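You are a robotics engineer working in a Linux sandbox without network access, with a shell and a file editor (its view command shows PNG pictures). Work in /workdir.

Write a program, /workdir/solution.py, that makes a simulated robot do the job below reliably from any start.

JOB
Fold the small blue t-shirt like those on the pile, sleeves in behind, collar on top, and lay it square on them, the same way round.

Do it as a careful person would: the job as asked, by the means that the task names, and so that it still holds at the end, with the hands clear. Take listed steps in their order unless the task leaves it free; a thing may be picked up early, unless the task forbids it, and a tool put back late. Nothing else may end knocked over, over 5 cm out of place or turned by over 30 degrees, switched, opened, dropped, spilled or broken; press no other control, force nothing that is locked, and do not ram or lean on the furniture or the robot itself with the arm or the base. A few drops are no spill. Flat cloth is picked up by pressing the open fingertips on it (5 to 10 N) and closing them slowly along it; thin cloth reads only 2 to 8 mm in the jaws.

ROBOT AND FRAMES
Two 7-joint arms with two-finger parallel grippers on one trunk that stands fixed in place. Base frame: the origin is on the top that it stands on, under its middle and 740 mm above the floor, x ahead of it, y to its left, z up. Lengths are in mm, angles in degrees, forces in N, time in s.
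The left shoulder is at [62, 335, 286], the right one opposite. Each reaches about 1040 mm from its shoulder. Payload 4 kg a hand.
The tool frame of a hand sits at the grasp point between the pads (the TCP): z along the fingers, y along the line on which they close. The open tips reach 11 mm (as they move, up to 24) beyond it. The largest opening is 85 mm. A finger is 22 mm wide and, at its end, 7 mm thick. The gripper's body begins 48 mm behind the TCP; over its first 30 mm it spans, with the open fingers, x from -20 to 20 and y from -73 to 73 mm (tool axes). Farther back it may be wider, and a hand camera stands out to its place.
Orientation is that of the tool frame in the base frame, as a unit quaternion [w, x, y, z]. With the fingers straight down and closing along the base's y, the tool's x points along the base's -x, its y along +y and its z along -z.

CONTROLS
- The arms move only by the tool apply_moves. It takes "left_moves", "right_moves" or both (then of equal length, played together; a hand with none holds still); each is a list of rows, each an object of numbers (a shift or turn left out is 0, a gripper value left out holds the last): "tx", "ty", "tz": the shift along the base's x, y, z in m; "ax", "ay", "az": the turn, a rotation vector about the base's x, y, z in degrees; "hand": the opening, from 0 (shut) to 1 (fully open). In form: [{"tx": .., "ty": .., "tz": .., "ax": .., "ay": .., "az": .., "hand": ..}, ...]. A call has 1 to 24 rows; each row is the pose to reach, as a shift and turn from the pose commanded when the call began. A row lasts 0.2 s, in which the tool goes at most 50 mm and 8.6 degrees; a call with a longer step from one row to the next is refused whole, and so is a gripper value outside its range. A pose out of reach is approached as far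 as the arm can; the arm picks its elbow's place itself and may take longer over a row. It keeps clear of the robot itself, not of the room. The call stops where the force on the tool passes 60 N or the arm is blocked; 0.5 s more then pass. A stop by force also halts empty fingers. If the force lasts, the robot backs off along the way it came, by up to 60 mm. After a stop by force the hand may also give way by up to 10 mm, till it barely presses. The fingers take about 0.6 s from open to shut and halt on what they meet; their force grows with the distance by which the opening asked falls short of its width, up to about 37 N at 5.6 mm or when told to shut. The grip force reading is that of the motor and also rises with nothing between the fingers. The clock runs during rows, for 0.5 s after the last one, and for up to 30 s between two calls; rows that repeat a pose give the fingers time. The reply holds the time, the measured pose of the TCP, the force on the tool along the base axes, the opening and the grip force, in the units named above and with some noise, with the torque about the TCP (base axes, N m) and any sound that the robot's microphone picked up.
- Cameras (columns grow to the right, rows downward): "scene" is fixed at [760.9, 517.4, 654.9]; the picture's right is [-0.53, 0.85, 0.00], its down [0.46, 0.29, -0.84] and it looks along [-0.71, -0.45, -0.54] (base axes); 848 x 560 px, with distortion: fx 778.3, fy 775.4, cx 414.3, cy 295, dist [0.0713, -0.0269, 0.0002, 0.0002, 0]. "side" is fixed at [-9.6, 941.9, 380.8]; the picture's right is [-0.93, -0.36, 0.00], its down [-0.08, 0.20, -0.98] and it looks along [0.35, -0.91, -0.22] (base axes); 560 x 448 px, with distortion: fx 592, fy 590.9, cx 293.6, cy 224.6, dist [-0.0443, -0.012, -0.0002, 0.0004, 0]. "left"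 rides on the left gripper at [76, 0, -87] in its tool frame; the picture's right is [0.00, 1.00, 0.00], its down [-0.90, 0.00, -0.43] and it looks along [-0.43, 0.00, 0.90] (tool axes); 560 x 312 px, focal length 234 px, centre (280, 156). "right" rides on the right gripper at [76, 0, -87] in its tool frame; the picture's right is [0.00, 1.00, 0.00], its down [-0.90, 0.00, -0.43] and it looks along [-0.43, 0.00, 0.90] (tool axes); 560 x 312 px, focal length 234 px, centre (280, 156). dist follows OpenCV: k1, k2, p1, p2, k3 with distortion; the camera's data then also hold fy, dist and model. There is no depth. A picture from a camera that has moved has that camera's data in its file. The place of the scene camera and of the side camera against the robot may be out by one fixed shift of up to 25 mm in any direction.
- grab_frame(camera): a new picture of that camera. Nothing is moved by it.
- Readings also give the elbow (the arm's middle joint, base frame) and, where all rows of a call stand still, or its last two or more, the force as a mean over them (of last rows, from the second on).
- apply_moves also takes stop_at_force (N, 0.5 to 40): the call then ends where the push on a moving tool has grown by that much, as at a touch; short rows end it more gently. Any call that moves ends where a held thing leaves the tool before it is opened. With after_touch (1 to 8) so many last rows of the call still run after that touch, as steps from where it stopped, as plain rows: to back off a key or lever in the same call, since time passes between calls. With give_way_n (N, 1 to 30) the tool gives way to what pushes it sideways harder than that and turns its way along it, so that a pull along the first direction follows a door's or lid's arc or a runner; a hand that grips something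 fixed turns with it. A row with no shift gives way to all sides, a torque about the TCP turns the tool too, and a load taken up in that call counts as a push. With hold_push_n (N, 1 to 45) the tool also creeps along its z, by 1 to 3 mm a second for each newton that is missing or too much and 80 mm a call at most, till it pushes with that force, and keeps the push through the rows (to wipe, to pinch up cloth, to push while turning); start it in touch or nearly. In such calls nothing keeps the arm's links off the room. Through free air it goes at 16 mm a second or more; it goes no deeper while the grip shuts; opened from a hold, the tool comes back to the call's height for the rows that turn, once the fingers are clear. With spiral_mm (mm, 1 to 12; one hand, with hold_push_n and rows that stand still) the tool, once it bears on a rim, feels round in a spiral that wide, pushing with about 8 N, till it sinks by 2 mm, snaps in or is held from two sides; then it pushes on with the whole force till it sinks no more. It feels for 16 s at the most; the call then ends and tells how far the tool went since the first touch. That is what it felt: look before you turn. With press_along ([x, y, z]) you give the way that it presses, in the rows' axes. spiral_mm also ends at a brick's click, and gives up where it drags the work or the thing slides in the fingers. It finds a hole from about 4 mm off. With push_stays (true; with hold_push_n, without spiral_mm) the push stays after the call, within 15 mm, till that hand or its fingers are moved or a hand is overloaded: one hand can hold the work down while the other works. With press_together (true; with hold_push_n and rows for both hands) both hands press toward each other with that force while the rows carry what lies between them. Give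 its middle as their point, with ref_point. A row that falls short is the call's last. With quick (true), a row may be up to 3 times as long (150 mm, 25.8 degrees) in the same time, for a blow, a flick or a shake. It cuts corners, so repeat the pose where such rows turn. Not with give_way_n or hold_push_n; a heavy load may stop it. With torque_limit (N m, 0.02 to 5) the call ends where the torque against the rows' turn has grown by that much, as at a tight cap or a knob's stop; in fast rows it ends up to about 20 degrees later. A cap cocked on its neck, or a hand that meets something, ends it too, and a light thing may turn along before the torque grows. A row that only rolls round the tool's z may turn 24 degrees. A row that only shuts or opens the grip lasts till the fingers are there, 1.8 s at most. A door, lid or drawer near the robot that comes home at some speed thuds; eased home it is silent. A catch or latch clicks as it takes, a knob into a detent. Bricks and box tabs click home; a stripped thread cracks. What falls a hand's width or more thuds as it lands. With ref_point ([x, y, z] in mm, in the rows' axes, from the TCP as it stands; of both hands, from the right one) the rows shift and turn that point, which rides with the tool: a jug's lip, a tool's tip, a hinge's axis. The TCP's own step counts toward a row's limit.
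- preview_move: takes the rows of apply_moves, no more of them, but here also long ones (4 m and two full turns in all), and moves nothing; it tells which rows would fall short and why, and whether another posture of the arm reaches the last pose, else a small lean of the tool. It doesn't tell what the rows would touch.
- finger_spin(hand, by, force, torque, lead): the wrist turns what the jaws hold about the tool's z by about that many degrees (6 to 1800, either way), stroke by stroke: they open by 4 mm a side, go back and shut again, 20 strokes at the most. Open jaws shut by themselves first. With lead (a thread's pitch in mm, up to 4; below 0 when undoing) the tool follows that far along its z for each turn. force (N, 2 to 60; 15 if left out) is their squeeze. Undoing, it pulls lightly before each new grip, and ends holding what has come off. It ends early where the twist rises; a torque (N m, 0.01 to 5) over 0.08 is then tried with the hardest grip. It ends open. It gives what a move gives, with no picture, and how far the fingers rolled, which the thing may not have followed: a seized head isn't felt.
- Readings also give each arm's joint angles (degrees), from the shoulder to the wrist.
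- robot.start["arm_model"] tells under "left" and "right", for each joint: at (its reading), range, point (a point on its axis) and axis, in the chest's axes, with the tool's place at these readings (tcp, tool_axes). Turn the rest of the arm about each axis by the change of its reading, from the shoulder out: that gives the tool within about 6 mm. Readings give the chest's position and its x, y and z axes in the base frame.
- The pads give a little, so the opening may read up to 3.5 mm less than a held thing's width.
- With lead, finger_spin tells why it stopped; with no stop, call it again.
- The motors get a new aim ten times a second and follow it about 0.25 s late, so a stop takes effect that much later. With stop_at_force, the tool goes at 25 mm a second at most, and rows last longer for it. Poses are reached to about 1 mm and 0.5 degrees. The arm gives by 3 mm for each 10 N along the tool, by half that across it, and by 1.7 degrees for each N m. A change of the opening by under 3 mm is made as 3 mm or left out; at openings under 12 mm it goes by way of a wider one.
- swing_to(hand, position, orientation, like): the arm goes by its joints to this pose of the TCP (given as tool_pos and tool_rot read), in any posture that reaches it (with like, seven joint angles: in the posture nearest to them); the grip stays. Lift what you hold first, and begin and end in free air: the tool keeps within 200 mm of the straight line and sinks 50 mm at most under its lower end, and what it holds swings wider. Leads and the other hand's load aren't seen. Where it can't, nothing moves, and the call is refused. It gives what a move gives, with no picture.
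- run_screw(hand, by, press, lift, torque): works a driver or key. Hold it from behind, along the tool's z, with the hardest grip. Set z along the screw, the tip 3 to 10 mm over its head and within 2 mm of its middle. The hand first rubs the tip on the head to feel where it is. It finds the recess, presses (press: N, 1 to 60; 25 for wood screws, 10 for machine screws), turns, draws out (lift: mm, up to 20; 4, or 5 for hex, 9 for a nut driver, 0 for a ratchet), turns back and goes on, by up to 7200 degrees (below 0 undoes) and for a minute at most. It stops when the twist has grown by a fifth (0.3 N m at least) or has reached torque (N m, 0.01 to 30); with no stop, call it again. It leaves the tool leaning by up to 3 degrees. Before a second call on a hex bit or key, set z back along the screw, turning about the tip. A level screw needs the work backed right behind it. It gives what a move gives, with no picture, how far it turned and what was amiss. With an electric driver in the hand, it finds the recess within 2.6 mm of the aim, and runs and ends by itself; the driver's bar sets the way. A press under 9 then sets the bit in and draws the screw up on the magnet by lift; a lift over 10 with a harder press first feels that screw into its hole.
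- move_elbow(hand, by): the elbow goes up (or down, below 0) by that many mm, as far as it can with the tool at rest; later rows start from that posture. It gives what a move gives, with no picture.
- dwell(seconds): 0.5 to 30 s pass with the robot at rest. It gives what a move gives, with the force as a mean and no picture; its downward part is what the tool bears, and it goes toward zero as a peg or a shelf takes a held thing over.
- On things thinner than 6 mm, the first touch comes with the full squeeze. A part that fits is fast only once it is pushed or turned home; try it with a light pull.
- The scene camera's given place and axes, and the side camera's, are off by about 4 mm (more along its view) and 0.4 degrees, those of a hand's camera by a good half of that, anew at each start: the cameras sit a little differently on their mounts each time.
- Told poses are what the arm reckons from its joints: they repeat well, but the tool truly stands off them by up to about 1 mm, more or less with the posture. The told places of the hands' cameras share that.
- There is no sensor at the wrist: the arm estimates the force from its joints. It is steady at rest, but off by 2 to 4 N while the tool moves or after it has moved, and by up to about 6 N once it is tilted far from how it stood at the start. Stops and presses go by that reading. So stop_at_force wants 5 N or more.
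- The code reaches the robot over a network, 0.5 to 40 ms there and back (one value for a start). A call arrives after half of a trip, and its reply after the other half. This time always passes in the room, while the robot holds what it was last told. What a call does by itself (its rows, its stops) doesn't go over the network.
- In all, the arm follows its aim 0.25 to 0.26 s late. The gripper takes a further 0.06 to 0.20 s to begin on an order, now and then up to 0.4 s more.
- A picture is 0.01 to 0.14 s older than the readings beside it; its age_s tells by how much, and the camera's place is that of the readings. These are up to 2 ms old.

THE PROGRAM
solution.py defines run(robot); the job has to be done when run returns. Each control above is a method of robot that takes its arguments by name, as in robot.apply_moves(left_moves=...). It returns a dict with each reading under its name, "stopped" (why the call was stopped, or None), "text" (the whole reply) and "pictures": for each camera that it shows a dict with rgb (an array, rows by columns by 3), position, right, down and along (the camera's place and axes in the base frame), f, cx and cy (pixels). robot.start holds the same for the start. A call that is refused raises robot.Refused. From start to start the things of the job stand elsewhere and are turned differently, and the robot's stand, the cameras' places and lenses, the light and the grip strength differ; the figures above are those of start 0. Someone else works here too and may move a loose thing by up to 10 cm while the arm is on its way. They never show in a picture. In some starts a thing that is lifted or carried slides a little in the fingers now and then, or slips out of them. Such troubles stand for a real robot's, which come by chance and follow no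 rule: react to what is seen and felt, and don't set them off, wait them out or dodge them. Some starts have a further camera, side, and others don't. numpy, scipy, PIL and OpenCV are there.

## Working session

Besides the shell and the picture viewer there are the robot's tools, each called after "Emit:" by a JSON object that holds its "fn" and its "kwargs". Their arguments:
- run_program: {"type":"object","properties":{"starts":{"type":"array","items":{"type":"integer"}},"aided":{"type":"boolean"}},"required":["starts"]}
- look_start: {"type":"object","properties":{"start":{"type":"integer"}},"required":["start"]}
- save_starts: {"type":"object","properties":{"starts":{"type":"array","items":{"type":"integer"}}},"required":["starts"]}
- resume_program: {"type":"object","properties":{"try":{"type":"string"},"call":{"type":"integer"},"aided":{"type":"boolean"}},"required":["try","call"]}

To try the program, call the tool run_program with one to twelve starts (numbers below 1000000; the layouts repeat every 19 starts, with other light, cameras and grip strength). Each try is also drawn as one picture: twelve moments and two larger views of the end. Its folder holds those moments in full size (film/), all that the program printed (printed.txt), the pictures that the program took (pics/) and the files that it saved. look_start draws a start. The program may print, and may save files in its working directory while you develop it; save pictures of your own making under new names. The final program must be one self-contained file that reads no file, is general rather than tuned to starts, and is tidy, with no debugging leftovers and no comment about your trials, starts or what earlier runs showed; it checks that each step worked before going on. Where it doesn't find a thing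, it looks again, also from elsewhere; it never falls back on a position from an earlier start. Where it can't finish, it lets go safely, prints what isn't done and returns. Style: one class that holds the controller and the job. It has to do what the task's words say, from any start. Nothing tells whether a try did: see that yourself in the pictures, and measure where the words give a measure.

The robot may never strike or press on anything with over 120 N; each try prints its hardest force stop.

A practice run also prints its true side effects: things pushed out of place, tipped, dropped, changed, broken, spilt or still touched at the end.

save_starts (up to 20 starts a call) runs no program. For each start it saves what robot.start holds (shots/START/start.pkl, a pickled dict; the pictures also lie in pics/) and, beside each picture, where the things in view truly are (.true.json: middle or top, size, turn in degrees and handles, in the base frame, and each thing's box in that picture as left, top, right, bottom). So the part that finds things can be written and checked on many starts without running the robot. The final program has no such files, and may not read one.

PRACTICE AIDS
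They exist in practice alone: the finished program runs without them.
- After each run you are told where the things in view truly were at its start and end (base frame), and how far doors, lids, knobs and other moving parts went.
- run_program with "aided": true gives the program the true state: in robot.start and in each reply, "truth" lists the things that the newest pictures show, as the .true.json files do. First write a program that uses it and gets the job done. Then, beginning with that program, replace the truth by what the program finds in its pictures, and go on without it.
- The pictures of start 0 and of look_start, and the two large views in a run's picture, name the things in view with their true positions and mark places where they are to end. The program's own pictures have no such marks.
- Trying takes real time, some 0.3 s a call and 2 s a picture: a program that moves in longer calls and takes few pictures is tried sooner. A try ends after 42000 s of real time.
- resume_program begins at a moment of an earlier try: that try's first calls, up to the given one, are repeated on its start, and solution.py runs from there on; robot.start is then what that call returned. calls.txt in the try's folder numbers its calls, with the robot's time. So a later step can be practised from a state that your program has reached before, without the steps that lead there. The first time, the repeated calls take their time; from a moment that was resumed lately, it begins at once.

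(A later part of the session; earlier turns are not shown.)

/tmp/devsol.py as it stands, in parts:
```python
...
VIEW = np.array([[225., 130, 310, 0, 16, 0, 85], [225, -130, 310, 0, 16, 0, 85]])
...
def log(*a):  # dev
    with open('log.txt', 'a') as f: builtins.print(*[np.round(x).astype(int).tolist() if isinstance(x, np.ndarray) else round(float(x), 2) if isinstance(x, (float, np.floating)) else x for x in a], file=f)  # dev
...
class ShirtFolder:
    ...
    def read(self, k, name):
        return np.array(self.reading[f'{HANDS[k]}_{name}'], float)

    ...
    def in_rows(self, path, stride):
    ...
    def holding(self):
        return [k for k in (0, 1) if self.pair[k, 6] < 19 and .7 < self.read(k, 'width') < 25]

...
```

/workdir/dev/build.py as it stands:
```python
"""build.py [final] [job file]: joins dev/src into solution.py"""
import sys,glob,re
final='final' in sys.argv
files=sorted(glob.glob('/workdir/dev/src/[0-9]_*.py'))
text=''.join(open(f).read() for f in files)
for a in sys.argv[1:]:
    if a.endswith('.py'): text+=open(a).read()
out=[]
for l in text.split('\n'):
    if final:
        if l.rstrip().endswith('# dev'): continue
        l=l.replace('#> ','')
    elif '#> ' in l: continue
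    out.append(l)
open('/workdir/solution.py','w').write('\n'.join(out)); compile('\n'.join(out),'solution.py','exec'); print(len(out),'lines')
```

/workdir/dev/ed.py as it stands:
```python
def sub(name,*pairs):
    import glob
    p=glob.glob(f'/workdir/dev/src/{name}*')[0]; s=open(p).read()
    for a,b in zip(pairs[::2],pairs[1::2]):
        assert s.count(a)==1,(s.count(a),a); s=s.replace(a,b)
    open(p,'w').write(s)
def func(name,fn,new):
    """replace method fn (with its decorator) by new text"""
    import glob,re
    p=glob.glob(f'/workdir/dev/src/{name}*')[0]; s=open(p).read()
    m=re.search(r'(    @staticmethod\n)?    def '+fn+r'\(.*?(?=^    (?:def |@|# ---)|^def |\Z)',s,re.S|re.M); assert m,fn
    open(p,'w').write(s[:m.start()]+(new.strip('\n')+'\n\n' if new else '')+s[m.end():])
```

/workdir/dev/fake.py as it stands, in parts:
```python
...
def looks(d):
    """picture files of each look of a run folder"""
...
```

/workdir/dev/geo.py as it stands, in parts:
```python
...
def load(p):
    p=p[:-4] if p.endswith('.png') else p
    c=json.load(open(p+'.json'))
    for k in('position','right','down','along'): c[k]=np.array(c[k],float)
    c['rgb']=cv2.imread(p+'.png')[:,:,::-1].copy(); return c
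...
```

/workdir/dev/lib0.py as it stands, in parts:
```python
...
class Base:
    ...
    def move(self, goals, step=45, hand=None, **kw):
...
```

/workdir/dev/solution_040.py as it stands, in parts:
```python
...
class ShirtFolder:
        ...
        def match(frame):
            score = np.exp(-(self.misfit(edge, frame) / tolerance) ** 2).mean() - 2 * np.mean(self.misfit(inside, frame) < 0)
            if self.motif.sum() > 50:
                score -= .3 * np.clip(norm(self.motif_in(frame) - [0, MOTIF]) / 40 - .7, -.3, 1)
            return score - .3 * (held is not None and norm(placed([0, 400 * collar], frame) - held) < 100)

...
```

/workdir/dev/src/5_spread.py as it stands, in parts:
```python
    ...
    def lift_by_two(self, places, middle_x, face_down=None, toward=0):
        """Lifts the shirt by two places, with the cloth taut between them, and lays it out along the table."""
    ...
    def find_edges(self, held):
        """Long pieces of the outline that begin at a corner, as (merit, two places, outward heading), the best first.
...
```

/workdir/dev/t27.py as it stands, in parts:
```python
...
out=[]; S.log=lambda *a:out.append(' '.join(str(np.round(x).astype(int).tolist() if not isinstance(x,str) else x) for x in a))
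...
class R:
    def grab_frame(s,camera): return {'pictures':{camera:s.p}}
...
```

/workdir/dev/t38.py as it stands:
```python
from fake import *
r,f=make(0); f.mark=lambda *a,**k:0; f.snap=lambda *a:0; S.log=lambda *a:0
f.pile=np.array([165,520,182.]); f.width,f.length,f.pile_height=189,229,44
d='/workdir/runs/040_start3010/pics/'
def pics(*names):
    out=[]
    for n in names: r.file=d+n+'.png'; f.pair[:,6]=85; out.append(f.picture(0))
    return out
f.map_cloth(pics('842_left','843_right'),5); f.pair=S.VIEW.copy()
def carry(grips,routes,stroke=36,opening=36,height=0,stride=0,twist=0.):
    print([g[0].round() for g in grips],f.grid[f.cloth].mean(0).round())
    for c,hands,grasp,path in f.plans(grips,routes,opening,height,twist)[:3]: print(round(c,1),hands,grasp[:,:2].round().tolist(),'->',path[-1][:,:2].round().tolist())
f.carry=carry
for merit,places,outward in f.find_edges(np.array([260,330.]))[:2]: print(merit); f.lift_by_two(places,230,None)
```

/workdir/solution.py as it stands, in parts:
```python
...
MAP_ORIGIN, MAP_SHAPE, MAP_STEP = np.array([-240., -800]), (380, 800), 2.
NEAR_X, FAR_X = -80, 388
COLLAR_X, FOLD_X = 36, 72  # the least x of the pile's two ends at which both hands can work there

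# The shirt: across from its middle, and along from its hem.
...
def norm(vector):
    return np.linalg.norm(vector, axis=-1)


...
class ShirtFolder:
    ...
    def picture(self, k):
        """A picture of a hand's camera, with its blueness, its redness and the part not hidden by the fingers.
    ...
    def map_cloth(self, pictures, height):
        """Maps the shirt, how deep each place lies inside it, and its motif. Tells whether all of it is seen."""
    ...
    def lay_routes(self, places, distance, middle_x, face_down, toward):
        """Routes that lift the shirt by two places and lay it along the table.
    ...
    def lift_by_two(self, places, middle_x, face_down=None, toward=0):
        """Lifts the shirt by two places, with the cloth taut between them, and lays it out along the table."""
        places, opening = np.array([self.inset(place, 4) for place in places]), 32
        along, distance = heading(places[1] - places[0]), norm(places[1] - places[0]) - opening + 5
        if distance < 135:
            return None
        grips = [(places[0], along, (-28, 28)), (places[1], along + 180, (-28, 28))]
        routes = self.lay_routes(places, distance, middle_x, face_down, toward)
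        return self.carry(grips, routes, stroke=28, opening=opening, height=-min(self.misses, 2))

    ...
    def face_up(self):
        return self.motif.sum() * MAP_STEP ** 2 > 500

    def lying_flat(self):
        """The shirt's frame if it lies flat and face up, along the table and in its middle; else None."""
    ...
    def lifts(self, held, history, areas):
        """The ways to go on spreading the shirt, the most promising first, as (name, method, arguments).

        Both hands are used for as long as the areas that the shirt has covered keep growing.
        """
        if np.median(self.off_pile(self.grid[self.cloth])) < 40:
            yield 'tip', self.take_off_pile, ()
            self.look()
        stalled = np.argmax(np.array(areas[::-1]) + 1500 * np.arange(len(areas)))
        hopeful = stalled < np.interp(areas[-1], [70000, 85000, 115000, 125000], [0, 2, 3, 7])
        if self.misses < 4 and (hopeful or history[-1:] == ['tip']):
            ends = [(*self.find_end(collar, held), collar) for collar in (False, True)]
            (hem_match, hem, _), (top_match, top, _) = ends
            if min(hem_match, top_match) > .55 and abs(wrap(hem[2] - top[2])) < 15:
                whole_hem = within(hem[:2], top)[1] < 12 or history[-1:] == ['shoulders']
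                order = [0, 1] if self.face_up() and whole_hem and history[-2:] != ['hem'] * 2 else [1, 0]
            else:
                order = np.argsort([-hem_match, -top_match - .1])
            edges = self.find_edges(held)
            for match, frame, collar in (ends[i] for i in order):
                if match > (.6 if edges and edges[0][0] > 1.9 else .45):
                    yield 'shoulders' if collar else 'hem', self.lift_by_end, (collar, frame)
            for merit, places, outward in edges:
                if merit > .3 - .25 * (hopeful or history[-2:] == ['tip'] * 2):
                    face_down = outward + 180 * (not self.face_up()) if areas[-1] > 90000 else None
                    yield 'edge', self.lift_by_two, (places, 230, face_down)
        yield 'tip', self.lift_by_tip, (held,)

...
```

View /workdir/pics/m.png

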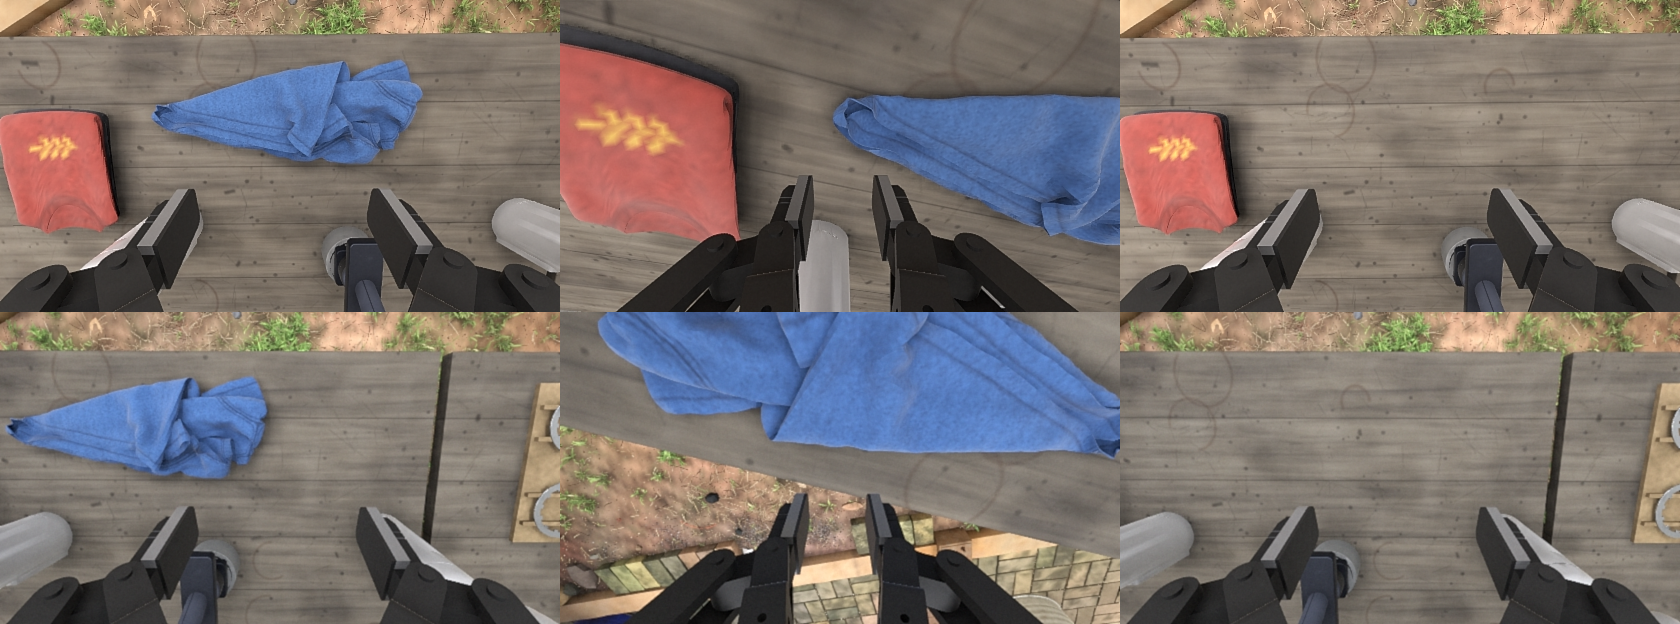

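```bash
cd /workdir/dev; python3 build.py >/dev/null; python3 - <<'E'
s=open('t38.py').read().split('def carry(')[0]
s+='''
import pickle
calls=[]
f.still_there=lambda *a:True; f.reachable=lambda p:True; f.astray=lambda k:np.zeros(3); f.holding=lambda:[0,1]
def travel(g): calls.append(('hover',g.round(3).tolist())); f.pair=g.copy()
def go(p,s=100): calls.append((s,np.round(p,3).tolist())); print(s,len(f.in_rows(p,s)),[q[:,:4].round().astype(int).tolist() for q in p]); f.pair=p[-1].copy(); return True
f.travel,f.go=travel,go
merit,places,outward=f.find_edges(np.array([260,330.]))[0]; f.lift_by_two(places,230,None)
open('/workdir/dev/job_drop.py','w').write("""
CALLS = %r

def run(robot):
    f = ShirtFolder(robot); f.pair = np.array(CALLS[0][1]); move = robot.apply_moves
    class Spy:
        Refused = robot.Refused
        def __getattr__(s, n): return getattr(robot, n)
        def apply_moves(s, **k):
            r = move(**k); print(round(r['clock'], 1), r['stopped'], r['left_width'], r['right_width'], r['left_wrist_force'], r['right_wrist_force'])
            for c in ('scene', 'left', 'right'): robot.grab_frame(camera=c)
            return r
    f.robot = Spy()
    for stride, path in CALLS[1:]:
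        print(f.go(list(np.array(path)), stride), f.holding())
    f.travel(VIEW)
""" % calls)
'''
open('t40.py','w').write(s)
E
python3 t40.py | cut -c1-900; python3 build.py job_drop.py
```

```text
65 5 [[[270, 349, 56, 15], [346, 86, 54, 195]], [[270, 349, 13, 15], [346, 86, 11, 195]], [[270, 349, 1, 15], [346, 86, -1, 195]], [[273, 338, 2, 15], [343, 96, 0, 195]], [[274, 333, 1, 15], [342, 101, 0, 195]]]
60.0 1 [[[278, 337, 41, 14], [342, 99, 40, 194]]]
60.0 37 [[[258, 284, 120, 14], [322, 46, 120, 194]], [[238, 232, 200, 14], [302, -6, 200, 194]], [[218, 179, 280, 14], [282, -59, 280, 194]], [[220, 149, 345, 14], [285, -89, 345, 194]], [[223, 119, 410, 14], [287, -119, 410, 193]], [[279, 121, 411, -12], [231, -121, 411, 168]], [[330, 98, 412, -38], [180, -98, 412, 142]], [[366, 55, 413, -65], [144, -55, 413, 115]], [[378, 0, 415, -91], [132, 0, 415, 89]], [[383, 85, 415, -93], [136, 92, 415, 87]], [[387, 169, 416, -94], [141, 184, 416, 86]], [[391, 254, 418, -96], [145, 276, 417, 84]], [[391, 254, 402, -96], [145, 276, 403, 84]], [[384, 177, 327, -96], [138, 199, 327, 84]], [[377, 100, 252, -96], [132, 122, 252, 84]], [[370, 23, 178, -96], [125, 45, 178, 84]], [[364, -54, 104, -96], [118, -32, 104, 84]], [[357, -131, 30, -96], [111, -109, 31, 84]], [[353, -181, 6, -96], [107, -159, 8, 84]], [[353, -181, 6, -96], [107, -159, 8, 84]]]
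50 5 [[[364, -182, 6, -96], [96, -158, 8, 84]], [[381, -184, 6, -96], [79, -156, 8, 84]], [[381, -184, 41, -96], [79, -156, 43, 84]], [[381, -184, 131, -96], [79, -156, 133, 84]]]
1209 lines
```

Emit:
{"fn": "resume_program", "kwargs": {"try": "040_start3010", "call": 779}}

```text
start 3010: the program ran to its end; ended at 1631 s after 25 calls; force stops 0; side effects: old tee on the floor; picture: runs/041_start3010/film.png
truly, at the start (base frame, mm): small blue t-shirt middle [259.0, 125.0, 26.0], its own corners (two of the hem, then the upper outer ends) [[241.0, 130.0, 1.0], [280.0, 76.0, 1.0], [306.0, 43.0, 5.0], [186.0, 192.0, 1.0]], the middle of its top edge [272.0, 11.0, 1.0], 24% lying open; folded old t-shirt middle [164.0, 520.0, 31.0], turned 91.0 degrees; folded old t-shirt middle [164.0, 528.0, 10.0], turned 89.0 degrees
truly, at the end (base frame, mm): small blue t-shirt middle [433.0, -184.0, -715.0], its own corners (two of the hem, then the upper outer ends) [[503.0, -182.0, -716.0], [505.0, -224.0, -738.0], [335.0, -153.0, -739.0], [442.0, -64.0, -739.0]], the middle of its top edge [445.0, -214.0, -739.0], 22% lying open
1607.8 None 0.0 0.0 [1.3, 3.3, -1.2] [-0.9, -0.3, -0.5]
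True []
1608.7 None 0.0 0.0 [-0.7, 1.8, -1.9] [-1.2, 0.4, -1.4]
True []
1615.9 None 0.0 0.0 [-1.1, 2.0, -1.6] [-0.1, 1.8, -0.7]
1620.1 None 0.0 0.0 [1.0, 4.3, -1.3] [-0.8, 1.6, -0.6]
True []
1622.5 None 40.0 40.0 [-0.6, 2.9, 0.9] [-1.0, 0.6, -1.5]
True []
1630.6 None 85.1 85.1 [2.1, 2.3, -0.3] [-1.0, 0.3, -1.0]
```

```bash
cd /workdir/dev; cp solution_040.py ../solution.py; ls ../runs/041_start3010/pics/*.png | xargs -n1 basename | tr '\n' ' '; ls ../runs/041_start3010/film | tr '\n' ' '; tail -28 ../runs/041_start3010/calls.txt | tr '\n' ';'; grep -v "^      [lr]" ../runs/041_start3010/log.txt | cut -c1-220 | head -30
```

```text
839_right.png 841_scene.png 842_left.png 843_right.png 845_scene.png 846_left.png 847_right.png 849_scene.png 850_left.png 851_right.png 853_scene.png 854_left.png 855_right.png 857_scene.png 858_left.png 859_right.png 862_scene.png 863_left.png 864_right.png 00_0s.png 01_61s.png 02_127s.png 03_191s.png 04_321s.png 05_502s.png 06_780s.png 07_1029s.png 08_1274s.png 09_1497s.png 10_1616s.png 11_1631s.png 777 1606.2 s preview_move;778 1606.2 s grab_frame;779 1606.2 s grab_frame;780 1607.8 s apply_moves;781 1607.8 s grab_frame;782 1607.8 s grab_frame;783 1607.8 s grab_frame;784 1608.7 s apply_moves;785 1608.7 s grab_frame;786 1608.7 s grab_frame;787 1608.8 s grab_frame;788 1615.9 s apply_moves;789 1615.9 s grab_frame;790 1615.9 s grab_frame;791 1615.9 s grab_frame;792 1620.1 s apply_moves;793 1620.1 s grab_frame;794 1620.1 s grab_frame;795 1620.1 s grab_frame;796 1622.5 s apply_moves;797 1622.5 s grab_frame;798 1622.5 s grab_frame;799 1622.5 s grab_frame;800 1627.2 s swing_to;801 1630.6 s apply_moves;802 1630.6 s grab_frame;803 1630.7 s grab_frame;804 1630.7 s grab_frame;  [1607.8] rows 5 real 3 
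  [1608.7] rows 1 real 6 
  [1615.9] rows 23 real 15 
  [1620.1] rows 14 real 21 
  [1622.5] rows 5 real 24 
  [1627.2] rows swing real 28 
  [1630.6] rows 8 real 32 
```

View /workdir/runs/041_start3010/film.png

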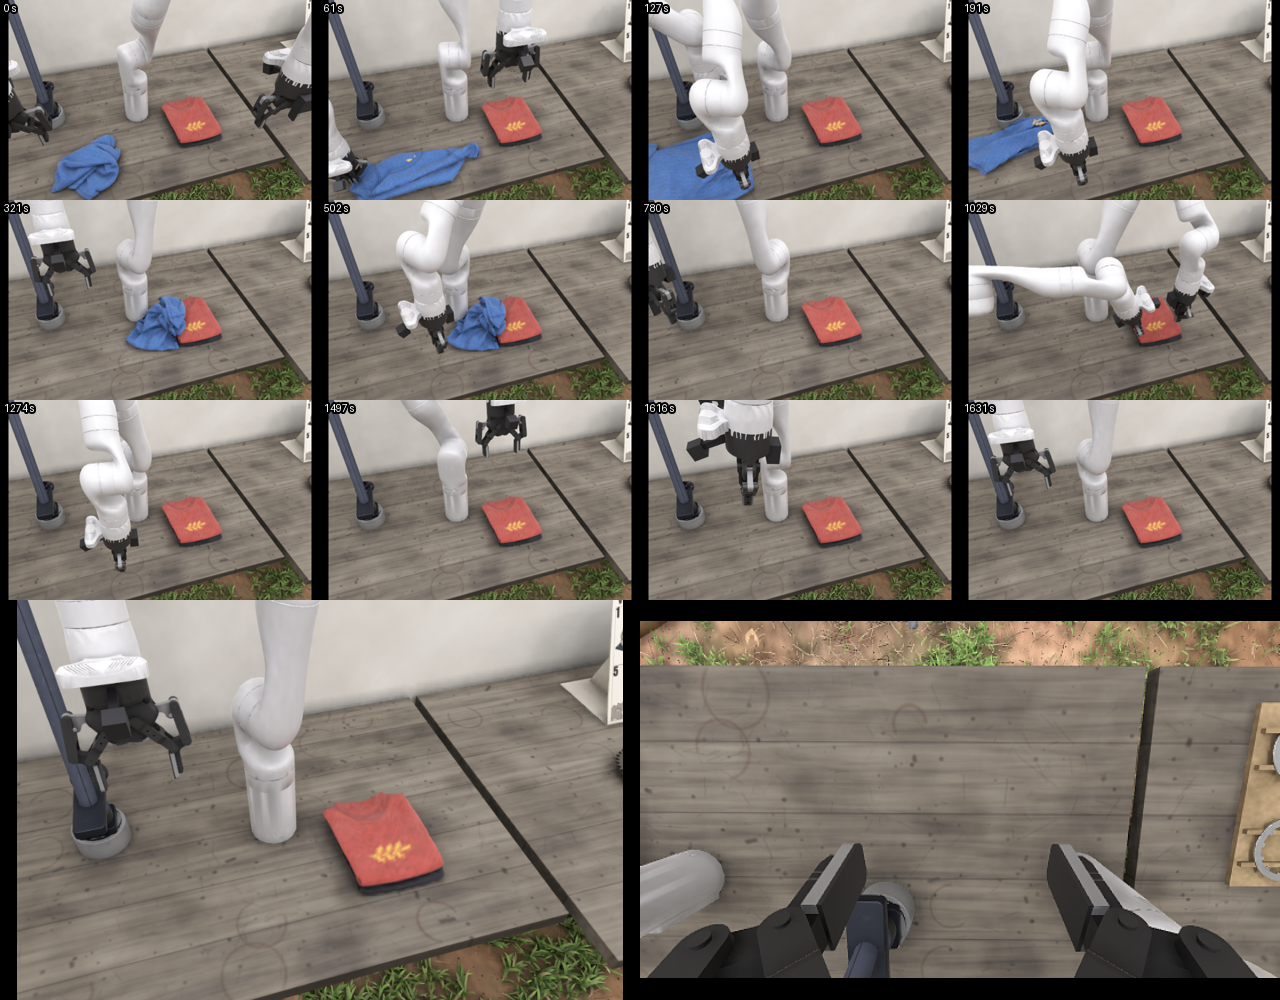

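```bash
cd /workdir/dev; cat > t41.py <<'E'
import glob,re,numpy as np,collections
C=collections.Counter(); sil=[]; n=0
for d in sorted(glob.glob('/workdir/runs/0[23]*_*')):
    if not 20<=int(d.split('/')[-1][:3])<=36: continue
    try: L=open(d+'/log.txt').read().split('\n')
    except OSError: continue
    seq=[]; look=0
    for l in L:
        if l.startswith('LOOK'): look=int(l.split()[1])
        if 'hover wrong' in l: seq=[]
        m=re.match(r'  \[[\d.]+\] rows (\S+) real \d+ ?(.*)',l)
        if m: seq.append([m[1],m[2].strip()]); C[re.sub(r'[\d.]+','#',m[2].strip())[:70]]+=1
        m=re.match(r'      ([lr]) (\[.*?\]).* w ([\d.]+)',l)
        if m and seq: p=eval(m[2]); seq[-1].append((p[0],p[1],p[2],p[6],float(m[3])))
        m=re.match(r'OP (.*) (True|False)',l)
        if m:
            n+=1
            for k in (2,3):
                s=[(x[1],x[k]) for x in seq if len(x)==4 and x[k][3]==0]
                if len(s)>2 and s[1][1][4]>.7 and any(w[4]<.7 for _,w in s[2:]): sil.append((d[-12:],look,m[1],m[2],'lr'[k-2],[(t[:12],w[0],w[2],w[4]) for t,w in s[:5]]))
print(n,C.most_common(8))
for s in sil: print(s)
E
python3 t41.py | cut -c1-260
```

```text
1318 [('', 16066), ('stopped (left hand): the arm was blocked; the commanded pose is now th', 5), ('stopped in row # (right hand): the held thing left the tool; the comma', 3), ('stopped in row # (left hand): the held thing left the tool; the comman', 2), ('st
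('s/021_start4', 4, 'tip', 'False', 'l', [('', 294, 0, 2.4), ('', 304, 39, 1.6), ('stopped in r', 260, 11, 0.0), ('', 304, 39, 0.0)])
('/035_start90', 4, 'edge', 'False', 'l', [('', 323, 0, 1.2), ('', 323, 40, 1.2), ('stopped in r', 140, 417, 0.0)])
```

```bash
cd /workdir/dev; python3 - <<'E'
import glob,collections
C=collections.Counter(); odd=[]
for d in sorted(glob.glob('/workdir/runs/0[34][790]_*')):
    if d.split('/')[-1][:3] not in ('037','039','040'): continue
    L=[l.split() for l in open(d+'/calls.txt').read().strip().split('\n')]
    for i,l in enumerate(L):
        if l[3]=='preview_move' and L[i+1][3]=='grab_frame':
            j=i+1
            while L[j][3]=='grab_frame': j+=1
            if L[j][3]==L[j+1][3]=='apply_moves':
                t=round(float(L[j+1][1])-float(L[j][1]),1); C[t]+=1
print(sorted(C.items()))
E
python3 t36.py 039 167 64 70; cp ../pics/m.png ../pics/m2.png; python3 - <<'E'
import glob,json,numpy as np,cv2
d='/workdir/runs/039_start167'
P=[p for p in sorted([p for p in glob.glob(d+'/pics/*t.json') if '/000_' not in p],key=lambda p:int(p.split('/')[-1].split('_')[0]))]
L=open(d+'/calls.txt').read().strip().split('\n'); i=0; out=[]; t0=0; looks=[]
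for l in L:
    t=float(l.split()[1]); l=f'{l.split()[3][:5]}+{t-t0:.1f}'; t0=t
    if 'grab' in l:
        p=np.array(json.load(open(P[i]))['position']); l=P[i].split('/')[-1][:-5]
        if 'left' in l and abs(p-[267,130,438]).max()<5: looks.append(len(out))
        i+=1
    out.append(l)
print(' '.join(out[looks[66]:looks[67]+2]))
a=[cv2.imread(f'{d}/pics/{out[looks[n]+k]}.png') for n in (66,67) for k in (0,1)]
cv2.imwrite('/workdir/pics/m.png',np.vstack([np.hstack(a[:2]),np.hstack(a[2:])]))
E
```

```text
[(0.6, 1), (0.7, 303), (0.8, 146), (0.9, 146), (1.0, 24), (1.1, 20), (1.2, 73), (1.3, 32), (1.4, 52), (1.5, 131), (1.6, 12), (1.7, 18), (1.8, 14), (1.9, 9), (2.0, 10), (2.2, 1)]
1206_left 1207_right apply+5.6 swing+3.9 swing+9.1 apply+1.5 apply+1.2 apply+1.1 previ+0.0 1216_left 1217_right apply+2.2 apply+0.8 apply+6.5 apply+2.7 apply+2.4 swing+5.3 swing+4.4 apply+1.2 1226_left 1227_right
```

View /workdir/pics/m.png

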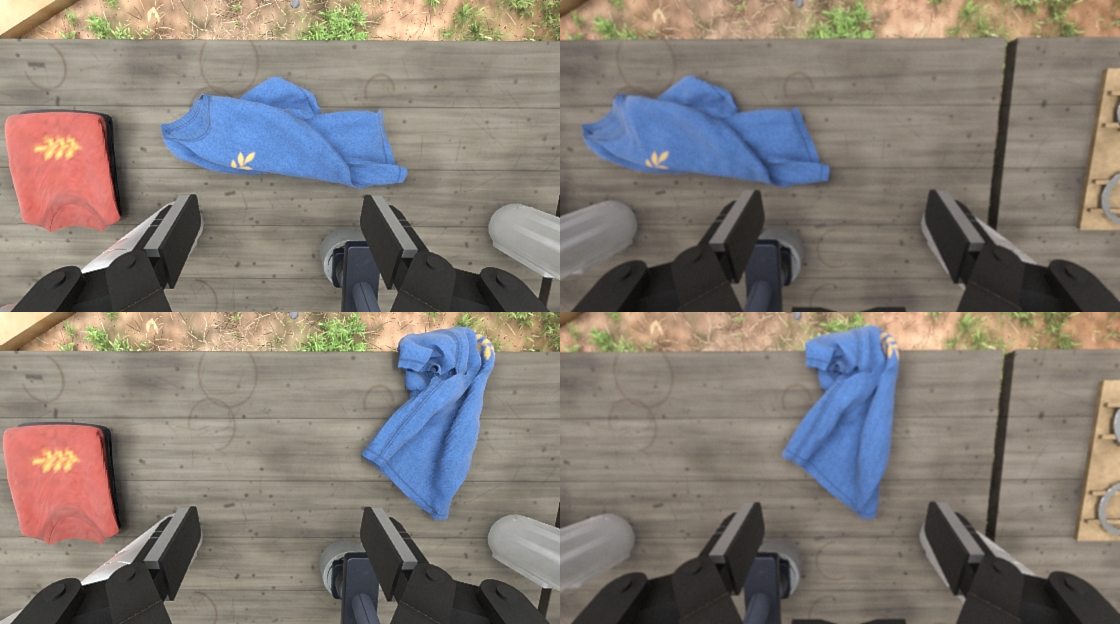

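```bash
cd /workdir/dev; python3 - <<'E'
from ed import *
sub('5','''        """Lifts the shirt by two places, with the cloth taut between them, and lays it out along the table."""
''','''        """Lifts the shirt by two places, with the cloth taut between them, and lays it out along the table.

        The hands' middle ends at middle_x, or further from the table's edge where the mast leaves room for that.
        """
''','''        routes = self.lay_routes(places, distance, middle_x, face_down, toward)
''','''        routes = self.lay_routes(places, distance, min(middle_x, BACK_X + distance / 2), face_down, toward)
''')
sub('1','''NEAR_X, FAR_X = -80, 388
''','''NEAR_X, FAR_X = -80, 388
BACK_X = 85  # the least x at which a hand passes the mast at ease
''')
E
python3 build.py >/dev/null; cp ../solution.py /tmp/solnew.py; cp solution_040.py ../solution.py; cp solution_040.py /tmp/solold.py
cat > t42.py <<'E'
import os; os.environ['OMP_NUM_THREADS']='1'
import sys,glob,json,pickle,cv2,numpy as np; sys.path.insert(0,'/tmp'); os.chdir('/tmp/w')
import solnew,solold; solnew.log=lambda *a:0
from multiprocessing import Pool
looks=[]
for d in sorted(glob.glob('/workdir/runs/039_*')+glob.glob('/workdir/runs/040_*')):
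    P=sorted([p for p in glob.glob(d+'/pics/*t.json') if '/000_' not in p],key=lambda p:int(p.split('/')[-1].split('_')[0]))
    looks+=[(a,b) for a,b in zip(P,P[1:]) if 'left' in a and abs(np.array(json.load(open(a))['position'])-[267,130,438]).max()<5]
looks=[looks[i] for i in np.random.default_rng(1).permutation(len(looks))[:150]]
class Got(Exception): pass
class Rb:
    start=pickle.load(open('/workdir/shots/0/start.pkl','rb'))
    def grab_frame(s,camera): return {'pictures':{camera:s.p}}
def one(js):
    out=[]
    for S in (solold,solnew):
        f=S.ShirtFolder(Rb()); f.pair=S.VIEW.copy(); f.mark=lambda *a,**k:0; f.pile=np.array([165,520,182.]); f.width,f.length,f.pile_height=189,229,44; ps=[]
        for j in js:
            p={k:np.array(v) if isinstance(v,list) else v for k,v in json.load(open(j)).items()}; p['rgb']=cv2.imread(j[:-4]+'png')[...,::-1]; f.robot.p=p; ps.append(f.picture(0))
        if not f.map_cloth(ps,5) or f.cloth.sum()*4<35000 or f.lying_flat() is not None or f.face_up() and f.cloth.sum()*4<105000 and f.motif.sum()*4>900: return
        f.travel=lambda g:0; f.astray=lambda k:np.zeros(3); got=[]
        def Rr(p): got.append(p); raise Got()
        f.reachable=Rr
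        for i,(name,lift,args) in enumerate(f.lifts(None,['tip'],[f.cloth.sum()*4])):
            try: lift(*args)
            except Got: break
        x=np.array(got[0])[:,:,0] if got else np.zeros((9,2)); out.append((name,i,int(x[-7].max()),int(x[-1].min())))
    return out
with Pool(2) as p: R=[r for r in p.map(one,looks) if r]
print(len(R),'changed choice:',[r for r in R if r[0][:2]!=r[1][:2]])
for k in (0,1): e=np.array([r[k][2:] for r in R if r[k][0]=='edge']); print('edge lifts',len(e),'front hand x at the top: mean',e[:,0].mean().round(),'back hand at the end',e[:,1].mean().round(),e[:,1].min())
print([(r[0][2:],r[1][2:]) for r in R if r[1][0] in('hem','shoulders')][:14])
E
time timeout 560 python3 t42.py
```

```text
99 changed choice: []
edge lifts 50 front hand x at the top: mean 380.0 back hand at the end 117.0 94
edge lifts 50 front hand x at the top: mean 348.0 back hand at the end 85.0 85
[((395, 82), (395, 82)), ((374, 103), (356, 85)), ((376, 101), (360, 85)), ((379, 98), (365, 85)), ((362, 115), (331, 85)), ((372, 105), (351, 85)), ((385, 92), (378, 85)), ((384, 93), (375, 85)), ((386, 91), (379, 85)), ((384, 93), (375, 85)), ((405, 72), (405, 72)), ((372, 105), (351, 85)), ((378, 99), (364, 85)), ((383, 94), (374, 85))]
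real	5m50.353s
user	11m10.903s
sys	0m3.179s
```

```bash
cd /workdir/dev; python3 - <<'E'
from ed import *
sub('5','''        """Lifts the shirt by two places, with the cloth taut between them, and lays it out along the table.

        The hands' middle ends at middle_x, or further from the table's edge where the mast leaves room for that.
        """
''','''        """Lifts the shirt by two places, with the cloth taut between them, and lays it out along the table."""
''','min(middle_x, BACK_X + distance / 2), face_down, toward)','middle_x, face_down, toward)',
'''                    yield 'edge', self.lift_by_two, (places, 230, face_down)
''','''                    middle_x = min(230, BACK_X + norm(places[1] - places[0]) / 2)
                    yield 'edge', self.lift_by_two, (places, middle_x, face_down)
''')
sub('1','''BACK_X = 85  # the least x at which a hand passes the mast at ease
''','''BACK_X = 72  # where the near end of a lifted edge is laid: clear of the mast, and far from the table's edge
''')
E
python3 build.py >/dev/null; cp ../solution.py /tmp/solnew.py; python3 build.py final; sed -i 's/\[:150\]/[:24]/' t42.py; timeout 300 python3 t42.py; diff solution_040.py ../solution.py; cp ../solution.py solution_042.py; rm -rf src_042; cp -r src src_042
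```

```text
1147 lines
19 changed choice: []
edge lifts 8 front hand x at the top: mean 375.0 back hand at the end 122.0 98
edge lifts 8 front hand x at the top: mean 339.0 back hand at the end 85.0 85
[((395, 82), (395, 82)), ((374, 103), (374, 103)), ((376, 101), (376, 101)), ((379, 98), (379, 98)), ((362, 115), (362, 115)), ((372, 105), (372, 105)), ((385, 92), (385, 92)), ((384, 93), (384, 93)), ((386, 91), (386, 91)), ((384, 93), (384, 93)), ((405, 72), (405, 72))]
40a41
> BACK_X = 72  # where the near end of a lifted edge is laid: clear of the mast, and far from the table's edge
655c656,657
<         of the face that should, and toward is the sign of y toward which the hands had better go.
---
>         of the face that should, and toward is the sign of y toward which the hands had better go. Where the shirt's
>         bulk hangs from one hand, that hand is never the front one: the bulk could drag it over the table's edge.
658c660
<         routes = []
---
>         bulk, routes = (self.grid[self.cloth].mean(0) - middle) @ unit(angle), []
660c662
<             if abs(end - angle) > 200:
---
>             if abs(end - angle) > 200 or bulk * unit(end)[0] > 45:
813c815,816
<                     yield 'edge', self.lift_by_two, (places, 230, face_down)
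---
>                     middle_x = min(230, BACK_X + norm(places[1] - places[0]) / 2)
>                     yield 'edge', self.lift_by_two, (places, middle_x, face_down)
1004c1007
<             return placed([aside, self.length / 2 - 13 - along + short * np.sign(unit(self.pile[2])[0])], self.pile)
---
>             return placed([0, self.length / 2 - 13 - along + short * np.sign(unit(self.pile[2])[0])], self.pile)
1006d1008
<         aside = -3 * np.sign(unit(frame[2])[1])  # the side that was folded first stands out a little
```

Emit:
{"fn": "run_program", "kwargs": {"starts": [20908,22803,24704,26606,28511,30413,32316,34202,36101,38014]}}

```text
start 20908: the program ran to its end; ended at 539 s after 264 calls; force stops 0; side effects: none; picture: runs/042_start20908/film.png
truly, at the start (base frame, mm): small blue t-shirt middle [259.0, 125.0, 26.0], its own corners (two of the hem, then the upper outer ends) [[241.0, 130.0, 1.0], [280.0, 76.0, 1.0], [306.0, 43.0, 5.0], [186.0, 192.0, 1.0]], the middle of its top edge [272.0, 11.0, 1.0], 24% lying open; folded old t-shirt middle [164.0, 520.0, 31.0], turned 91.0 degrees; folded old t-shirt middle [164.0, 528.0, 10.0], turned 89.0 degrees
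truly, at the end (base frame, mm): small blue t-shirt middle [192.0, 529.0, 58.0], its own corners (two of the hem, then the upper outer ends) [[236.0, 490.0, 64.0], [221.0, 555.0, 74.0], [161.0, 591.0, 63.0], [124.0, 567.0, 56.0]], the middle of its top edge [66.0, 529.0, 43.0], 26% lying open

start 22803: the program ran to its end; ended at 782 s after 375 calls; force stops 0; side effects: none; picture: runs/042_start22803/film.png
truly, at the start (base frame, mm): small blue t-shirt middle [250.0, 113.0, 26.0], its own corners (two of the hem, then the upper outer ends) [[234.0, 124.0, 1.0], [253.0, 60.0, 1.0], [266.0, 20.0, 5.0], [204.0, 201.0, 1.0]], the middle of its top edge [222.0, 2.0, 1.0], 24% lying open; folded old t-shirt middle [164.0, 520.0, 31.0], turned 91.0 degrees; folded old t-shirt middle [164.0, 528.0, 10.0], turned 89.0 degrees
truly, at the end (base frame, mm): small blue t-shirt middle [207.0, 517.0, 57.0], its own corners (two of the hem, then the upper outer ends) [[244.0, 500.0, 63.0], [247.0, 581.0, 71.0], [156.0, 529.0, 51.0], [121.0, 534.0, 43.0]], the middle of its top edge [68.0, 521.0, 43.0], 28% lying open
The fold did not come out neatly: beginning again.

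start 24704: the program ran to its end; ended at 784 s after 392 calls; force stops 0; side effects: none; picture: runs/042_start24704/film.png
truly, at the start (base frame, mm): small blue t-shirt middle [261.0, 206.0, 26.0], its own corners (two of the hem, then the upper outer ends) [[242.0, 210.0, 1.0], [284.0, 158.0, 1.0], [310.0, 125.0, 5.0], [185.0, 270.0, 1.0]], the middle of its top edge [277.0, 92.0, 1.0], 23% lying open; folded old t-shirt middle [164.0, 520.0, 31.0], turned 91.0 degrees; folded old t-shirt middle [165.0, 528.0, 10.0], turned 89.0 degrees
truly, at the end (base frame, mm): small blue t-shirt middle [191.0, 525.0, 57.0], its own corners (two of the hem, then the upper outer ends) [[200.0, 486.0, 73.0], [234.0, 561.0, 72.0], [142.0, 580.0, 63.0], [112.0, 546.0, 51.0]], the middle of its top edge [59.0, 508.0, 43.0], 28% lying open
The fold did not come out neatly: beginning again.

start 26606: the program ran to its end; ended at 436 s after 194 calls; force stops 0; side effects: none; picture: runs/042_start26606/film.png
truly, at the start (base frame, mm): small blue t-shirt middle [238.0, 183.0, 26.0], its own corners (two of the hem, then the upper outer ends) [[219.0, 182.0, 1.0], [273.0, 143.0, 1.0], [308.0, 119.0, 5.0], [148.0, 223.0, 1.0]], the middle of its top edge [285.0, 78.0, 1.0], 24% lying open; folded old t-shirt middle [164.0, 520.0, 31.0], turned 91.0 degrees; folded old t-shirt middle [165.0, 528.0, 10.0], turned 89.0 degrees
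truly, at the end (base frame, mm): small blue t-shirt middle [204.0, 527.0, 59.0], its own corners (two of the hem, then the upper outer ends) [[211.0, 493.0, 72.0], [236.0, 555.0, 64.0], [171.0, 575.0, 51.0], [117.0, 536.0, 46.0]], the middle of its top edge [70.0, 522.0, 43.0], 26% lying open

start 28511: the program ran to its end; ended at 923 s after 435 calls; force stops 0; side effects: none; picture: runs/042_start28511/film.png
truly, at the start (base frame, mm): small blue t-shirt middle [184.0, 102.0, 26.0], its own corners (two of the hem, then the upper outer ends) [[165.0, 103.0, 1.0], [215.0, 59.0, 1.0], [247.0, 31.0, 5.0], [99.0, 152.0, 1.0]], the middle of its top edge [219.0, -7.0, 1.0], 24% lying open; folded old t-shirt middle [164.0, 520.0, 31.0], turned 91.0 degrees; folded old t-shirt middle [164.0, 528.0, 10.0], turned 89.0 degrees
truly, at the end (base frame, mm): small blue t-shirt middle [194.0, 522.0, 58.0], its own corners (two of the hem, then the upper outer ends) [[209.0, 470.0, 55.0], [217.0, 564.0, 69.0], [111.0, 556.0, 63.0], [117.0, 534.0, 56.0]], the middle of its top edge [56.0, 527.0, 43.0], 28% lying open

start 30413: the program ran to its end; ended at 571 s after 283 calls; force stops 0; side effects: none; picture: runs/042_start30413/film.png
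truly, at the start (base frame, mm): small blue t-shirt middle [167.0, 165.0, 26.0], its own corners (two of the hem, then the upper outer ends) [[148.0, 168.0, 1.0], [193.0, 119.0, 1.0], [222.0, 88.0, 5.0], [87.0, 224.0, 1.0]], the middle of its top edge [190.0, 53.0, 1.0], 24% lying open; folded old t-shirt middle [164.0, 520.0, 31.0], turned 91.0 degrees; folded old t-shirt middle [165.0, 528.0, 10.0], turned 89.0 degrees
truly, at the end (base frame, mm): small blue t-shirt middle [195.0, 518.0, 58.0], its own corners (two of the hem, then the upper outer ends) [[238.0, 481.0, 67.0], [237.0, 541.0, 66.0], [135.0, 549.0, 59.0], [140.0, 492.0, 43.0]], the middle of its top edge [62.0, 507.0, 43.0], 25% lying open

start 32316: the program ran to its end; ended at 674 s after 347 calls; force stops 0; side effects: none; picture: runs/042_start32316/film.png
truly, at the start (base frame, mm): small blue t-shirt middle [300.0, 199.0, 26.0], its own corners (two of the hem, then the upper outer ends) [[283.0, 206.0, 1.0], [313.0, 147.0, 1.0], [332.0, 109.0, 5.0], [239.0, 276.0, 1.0]], the middle of its top edge [293.0, 84.0, 1.0], 24% lying open; folded old t-shirt middle [214.0, 520.0, 31.0], turned 91.0 degrees; folded old t-shirt middle [214.0, 528.0, 10.0], turned 89.0 degrees
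truly, at the end (base frame, mm): small blue t-shirt middle [245.0, 513.0, 56.0], its own corners (two of the hem, then the upper outer ends) [[276.0, 470.0, 70.0], [271.0, 536.0, 66.0], [175.0, 481.0, 43.0], [176.0, 570.0, 47.0]], the middle of its top edge [106.0, 510.0, 43.0], 27% lying open
The fold did not come out neatly: beginning again.

start 34202: the program ran to its end; ended at 631 s after 295 calls; force stops 0; side effects: none; picture: runs/042_start34202/film.png
truly, at the start (base frame, mm): small blue t-shirt middle [-19.0, -183.0, 26.0], its own corners (two of the hem, then the upper outer ends) [[0.0, -183.0, 1.0], [-53.0, -142.0, 1.0], [-87.0, -117.0, 5.0], [70.0, -226.0, 1.0]], the middle of its top edge [-63.0, -77.0, 1.0], 24% lying open
truly, at the end (base frame, mm): small blue t-shirt middle [6.0, -527.0, 57.0], its own corners (two of the hem, then the upper outer ends) [[-13.0, -479.0, 64.0], [-14.0, -558.0, 67.0], [65.0, -569.0, 66.0], [72.0, -549.0, 43.0]], the middle of its top edge [143.0, -521.0, 43.0], 29% lying open

start 36101: the program ran to its end; ended at 149 s after 113 calls; force stops 0; side effects: none; picture: runs/042_start36101/film.png
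truly, at the start (base frame, mm): small blue t-shirt middle [170.0, 176.0, 26.0], its own corners (two of the hem, then the upper outer ends) [[151.0, 180.0, 1.0], [193.0, 128.0, 1.0], [220.0, 95.0, 5.0], [94.0, 239.0, 1.0]], the middle of its top edge [186.0, 62.0, 1.0], 24% lying open; folded old t-shirt middle [164.0, 520.0, 31.0], turned 91.0 degrees; folded old t-shirt middle [165.0, 528.0, 10.0], turned 89.0 degrees
truly, at the end (base frame, mm): small blue t-shirt middle [170.0, 176.0, 26.0], its own corners (two of the hem, then the upper outer ends) [[151.0, 180.0, 1.0], [193.0, 128.0, 1.0], [220.0, 95.0, 5.0], [94.0, 239.0, 1.0]], the middle of its top edge [186.0, 62.0, 1.0], 24% lying open
Not done: the pile is not to be seen.
Not done: the pile is not to be seen.
Not done: the pile is not to be seen.
Not done: the pile is not to be seen.

start 38014: the program ran to its end; ended at 956 s after 471 calls; force stops 0; side effects: none; picture: runs/042_start38014/film.png
truly, at the start (base frame, mm): small blue t-shirt middle [144.0, -153.0, 26.0], its own corners (two of the hem, then the upper outer ends) [[159.0, -165.0, 1.0], [142.0, -100.0, 1.0], [130.0, -60.0, 5.0], [188.0, -242.0, 1.0]], the middle of its top edge [174.0, -42.0, 1.0], 24% lying open; folded old t-shirt middle [136.0, -520.0, 31.0], turned -89.0 degrees; folded old t-shirt middle [135.0, -528.0, 10.0], turned -91.0 degrees
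truly, at the end (base frame, mm): small blue t-shirt middle [104.0, -528.0, 58.0], its own corners (two of the hem, then the upper outer ends) [[62.0, -479.0, 73.0], [76.0, -562.0, 72.0], [177.0, -519.0, 52.0], [168.0, -557.0, 49.0]], the middle of its top edge [239.0, -515.0, 43.0], 28% lying open
The fold did not come out neatly: beginning again.
```

```bash
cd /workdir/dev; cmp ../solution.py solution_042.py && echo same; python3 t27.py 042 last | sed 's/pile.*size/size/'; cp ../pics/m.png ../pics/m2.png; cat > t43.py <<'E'
import sys; sys.argv=sys.argv[:1]
exec(open('/workdir/dev/t27.py').read().split("if __name__")[0])
d='/workdir/runs/042_start36101'
P=sorted([p for p in glob.glob(d+'/pics/*t.json') if '/000_' not in p],key=lambda p:int(p.split('/')[-1].split('_')[0]))
print([(p.split('/')[-1][:-5],np.round(json.load(open(p))['position']).astype(int).tolist()) for p in P[:12]])
ims=[cv2.imread(p[:-4]+'png') for p in P[:6]]
cv2.imwrite('/workdir/pics/m.png',np.vstack([np.hstack(ims[:3]),np.hstack(ims[3:])]))
E
python3 t43.py
```

```text
same
20908 True size [-10, -4] beyond [1, -6, -10, 2] misfit [-23, 2] bulge 7 motif [-2, -29] thick 40 collar 7
22803 True size [9, 2] beyond [-4, -9, 13, 11] misfit [-12, 7] bulge 15 motif [-4, -41] thick 43 collar 8
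24704 True size [7, 0] beyond [-1, -1, 8, 0] misfit [-19, 6] bulge 12 motif [-5, -35] thick 46 collar 6
26606 True size [-1, -2] beyond [-2, -10, 1, 8] misfit [-13, 3] bulge 9 motif [0, -39] thick 43 collar 6
28511 True size [5, 6] beyond [1, 3, 4, 3] misfit [-15, 6] bulge 14 motif [9, -33] thick 34 collar 9
30413 True size [-6, -8] beyond [-5, -4, -1, -4] misfit [-17, 1] bulge 12 motif [2, -40] thick 44 collar 6
32316 True size [-1, 3] beyond [-6, 4, 5, -1] misfit [-15, 5] bulge 10 motif [3, -37] thick 38 collar 2
34202 True size [15, 5] beyond [14, -3, 1, 8] misfit [-13, 9] bulge 10 motif [4, -40] thick 33 collar 0
38014 True size [-5, 6] beyond [2, -6, -7, 11] misfit [-12, 5] bulge 6 motif [1, -37] thick 39 collar 4
[('005_left', [295, 500, 472]), ('006_right', [295, -500, 470]), ('009_left', [197, 449, 458]), ('011_left', [197, 570, 457]), ('016_left', [196, 600, 532]), ('017_right', [195, -600, 531]), ('019_left', [164, 453, 458]), ('021_left', [164, 574, 458]), ('026_left', [406, 400, 572]), ('027_right', [406, -400, 570]), ('031_left', [197, 446, 459]), ('033_left', [197, 566, 458])]
```

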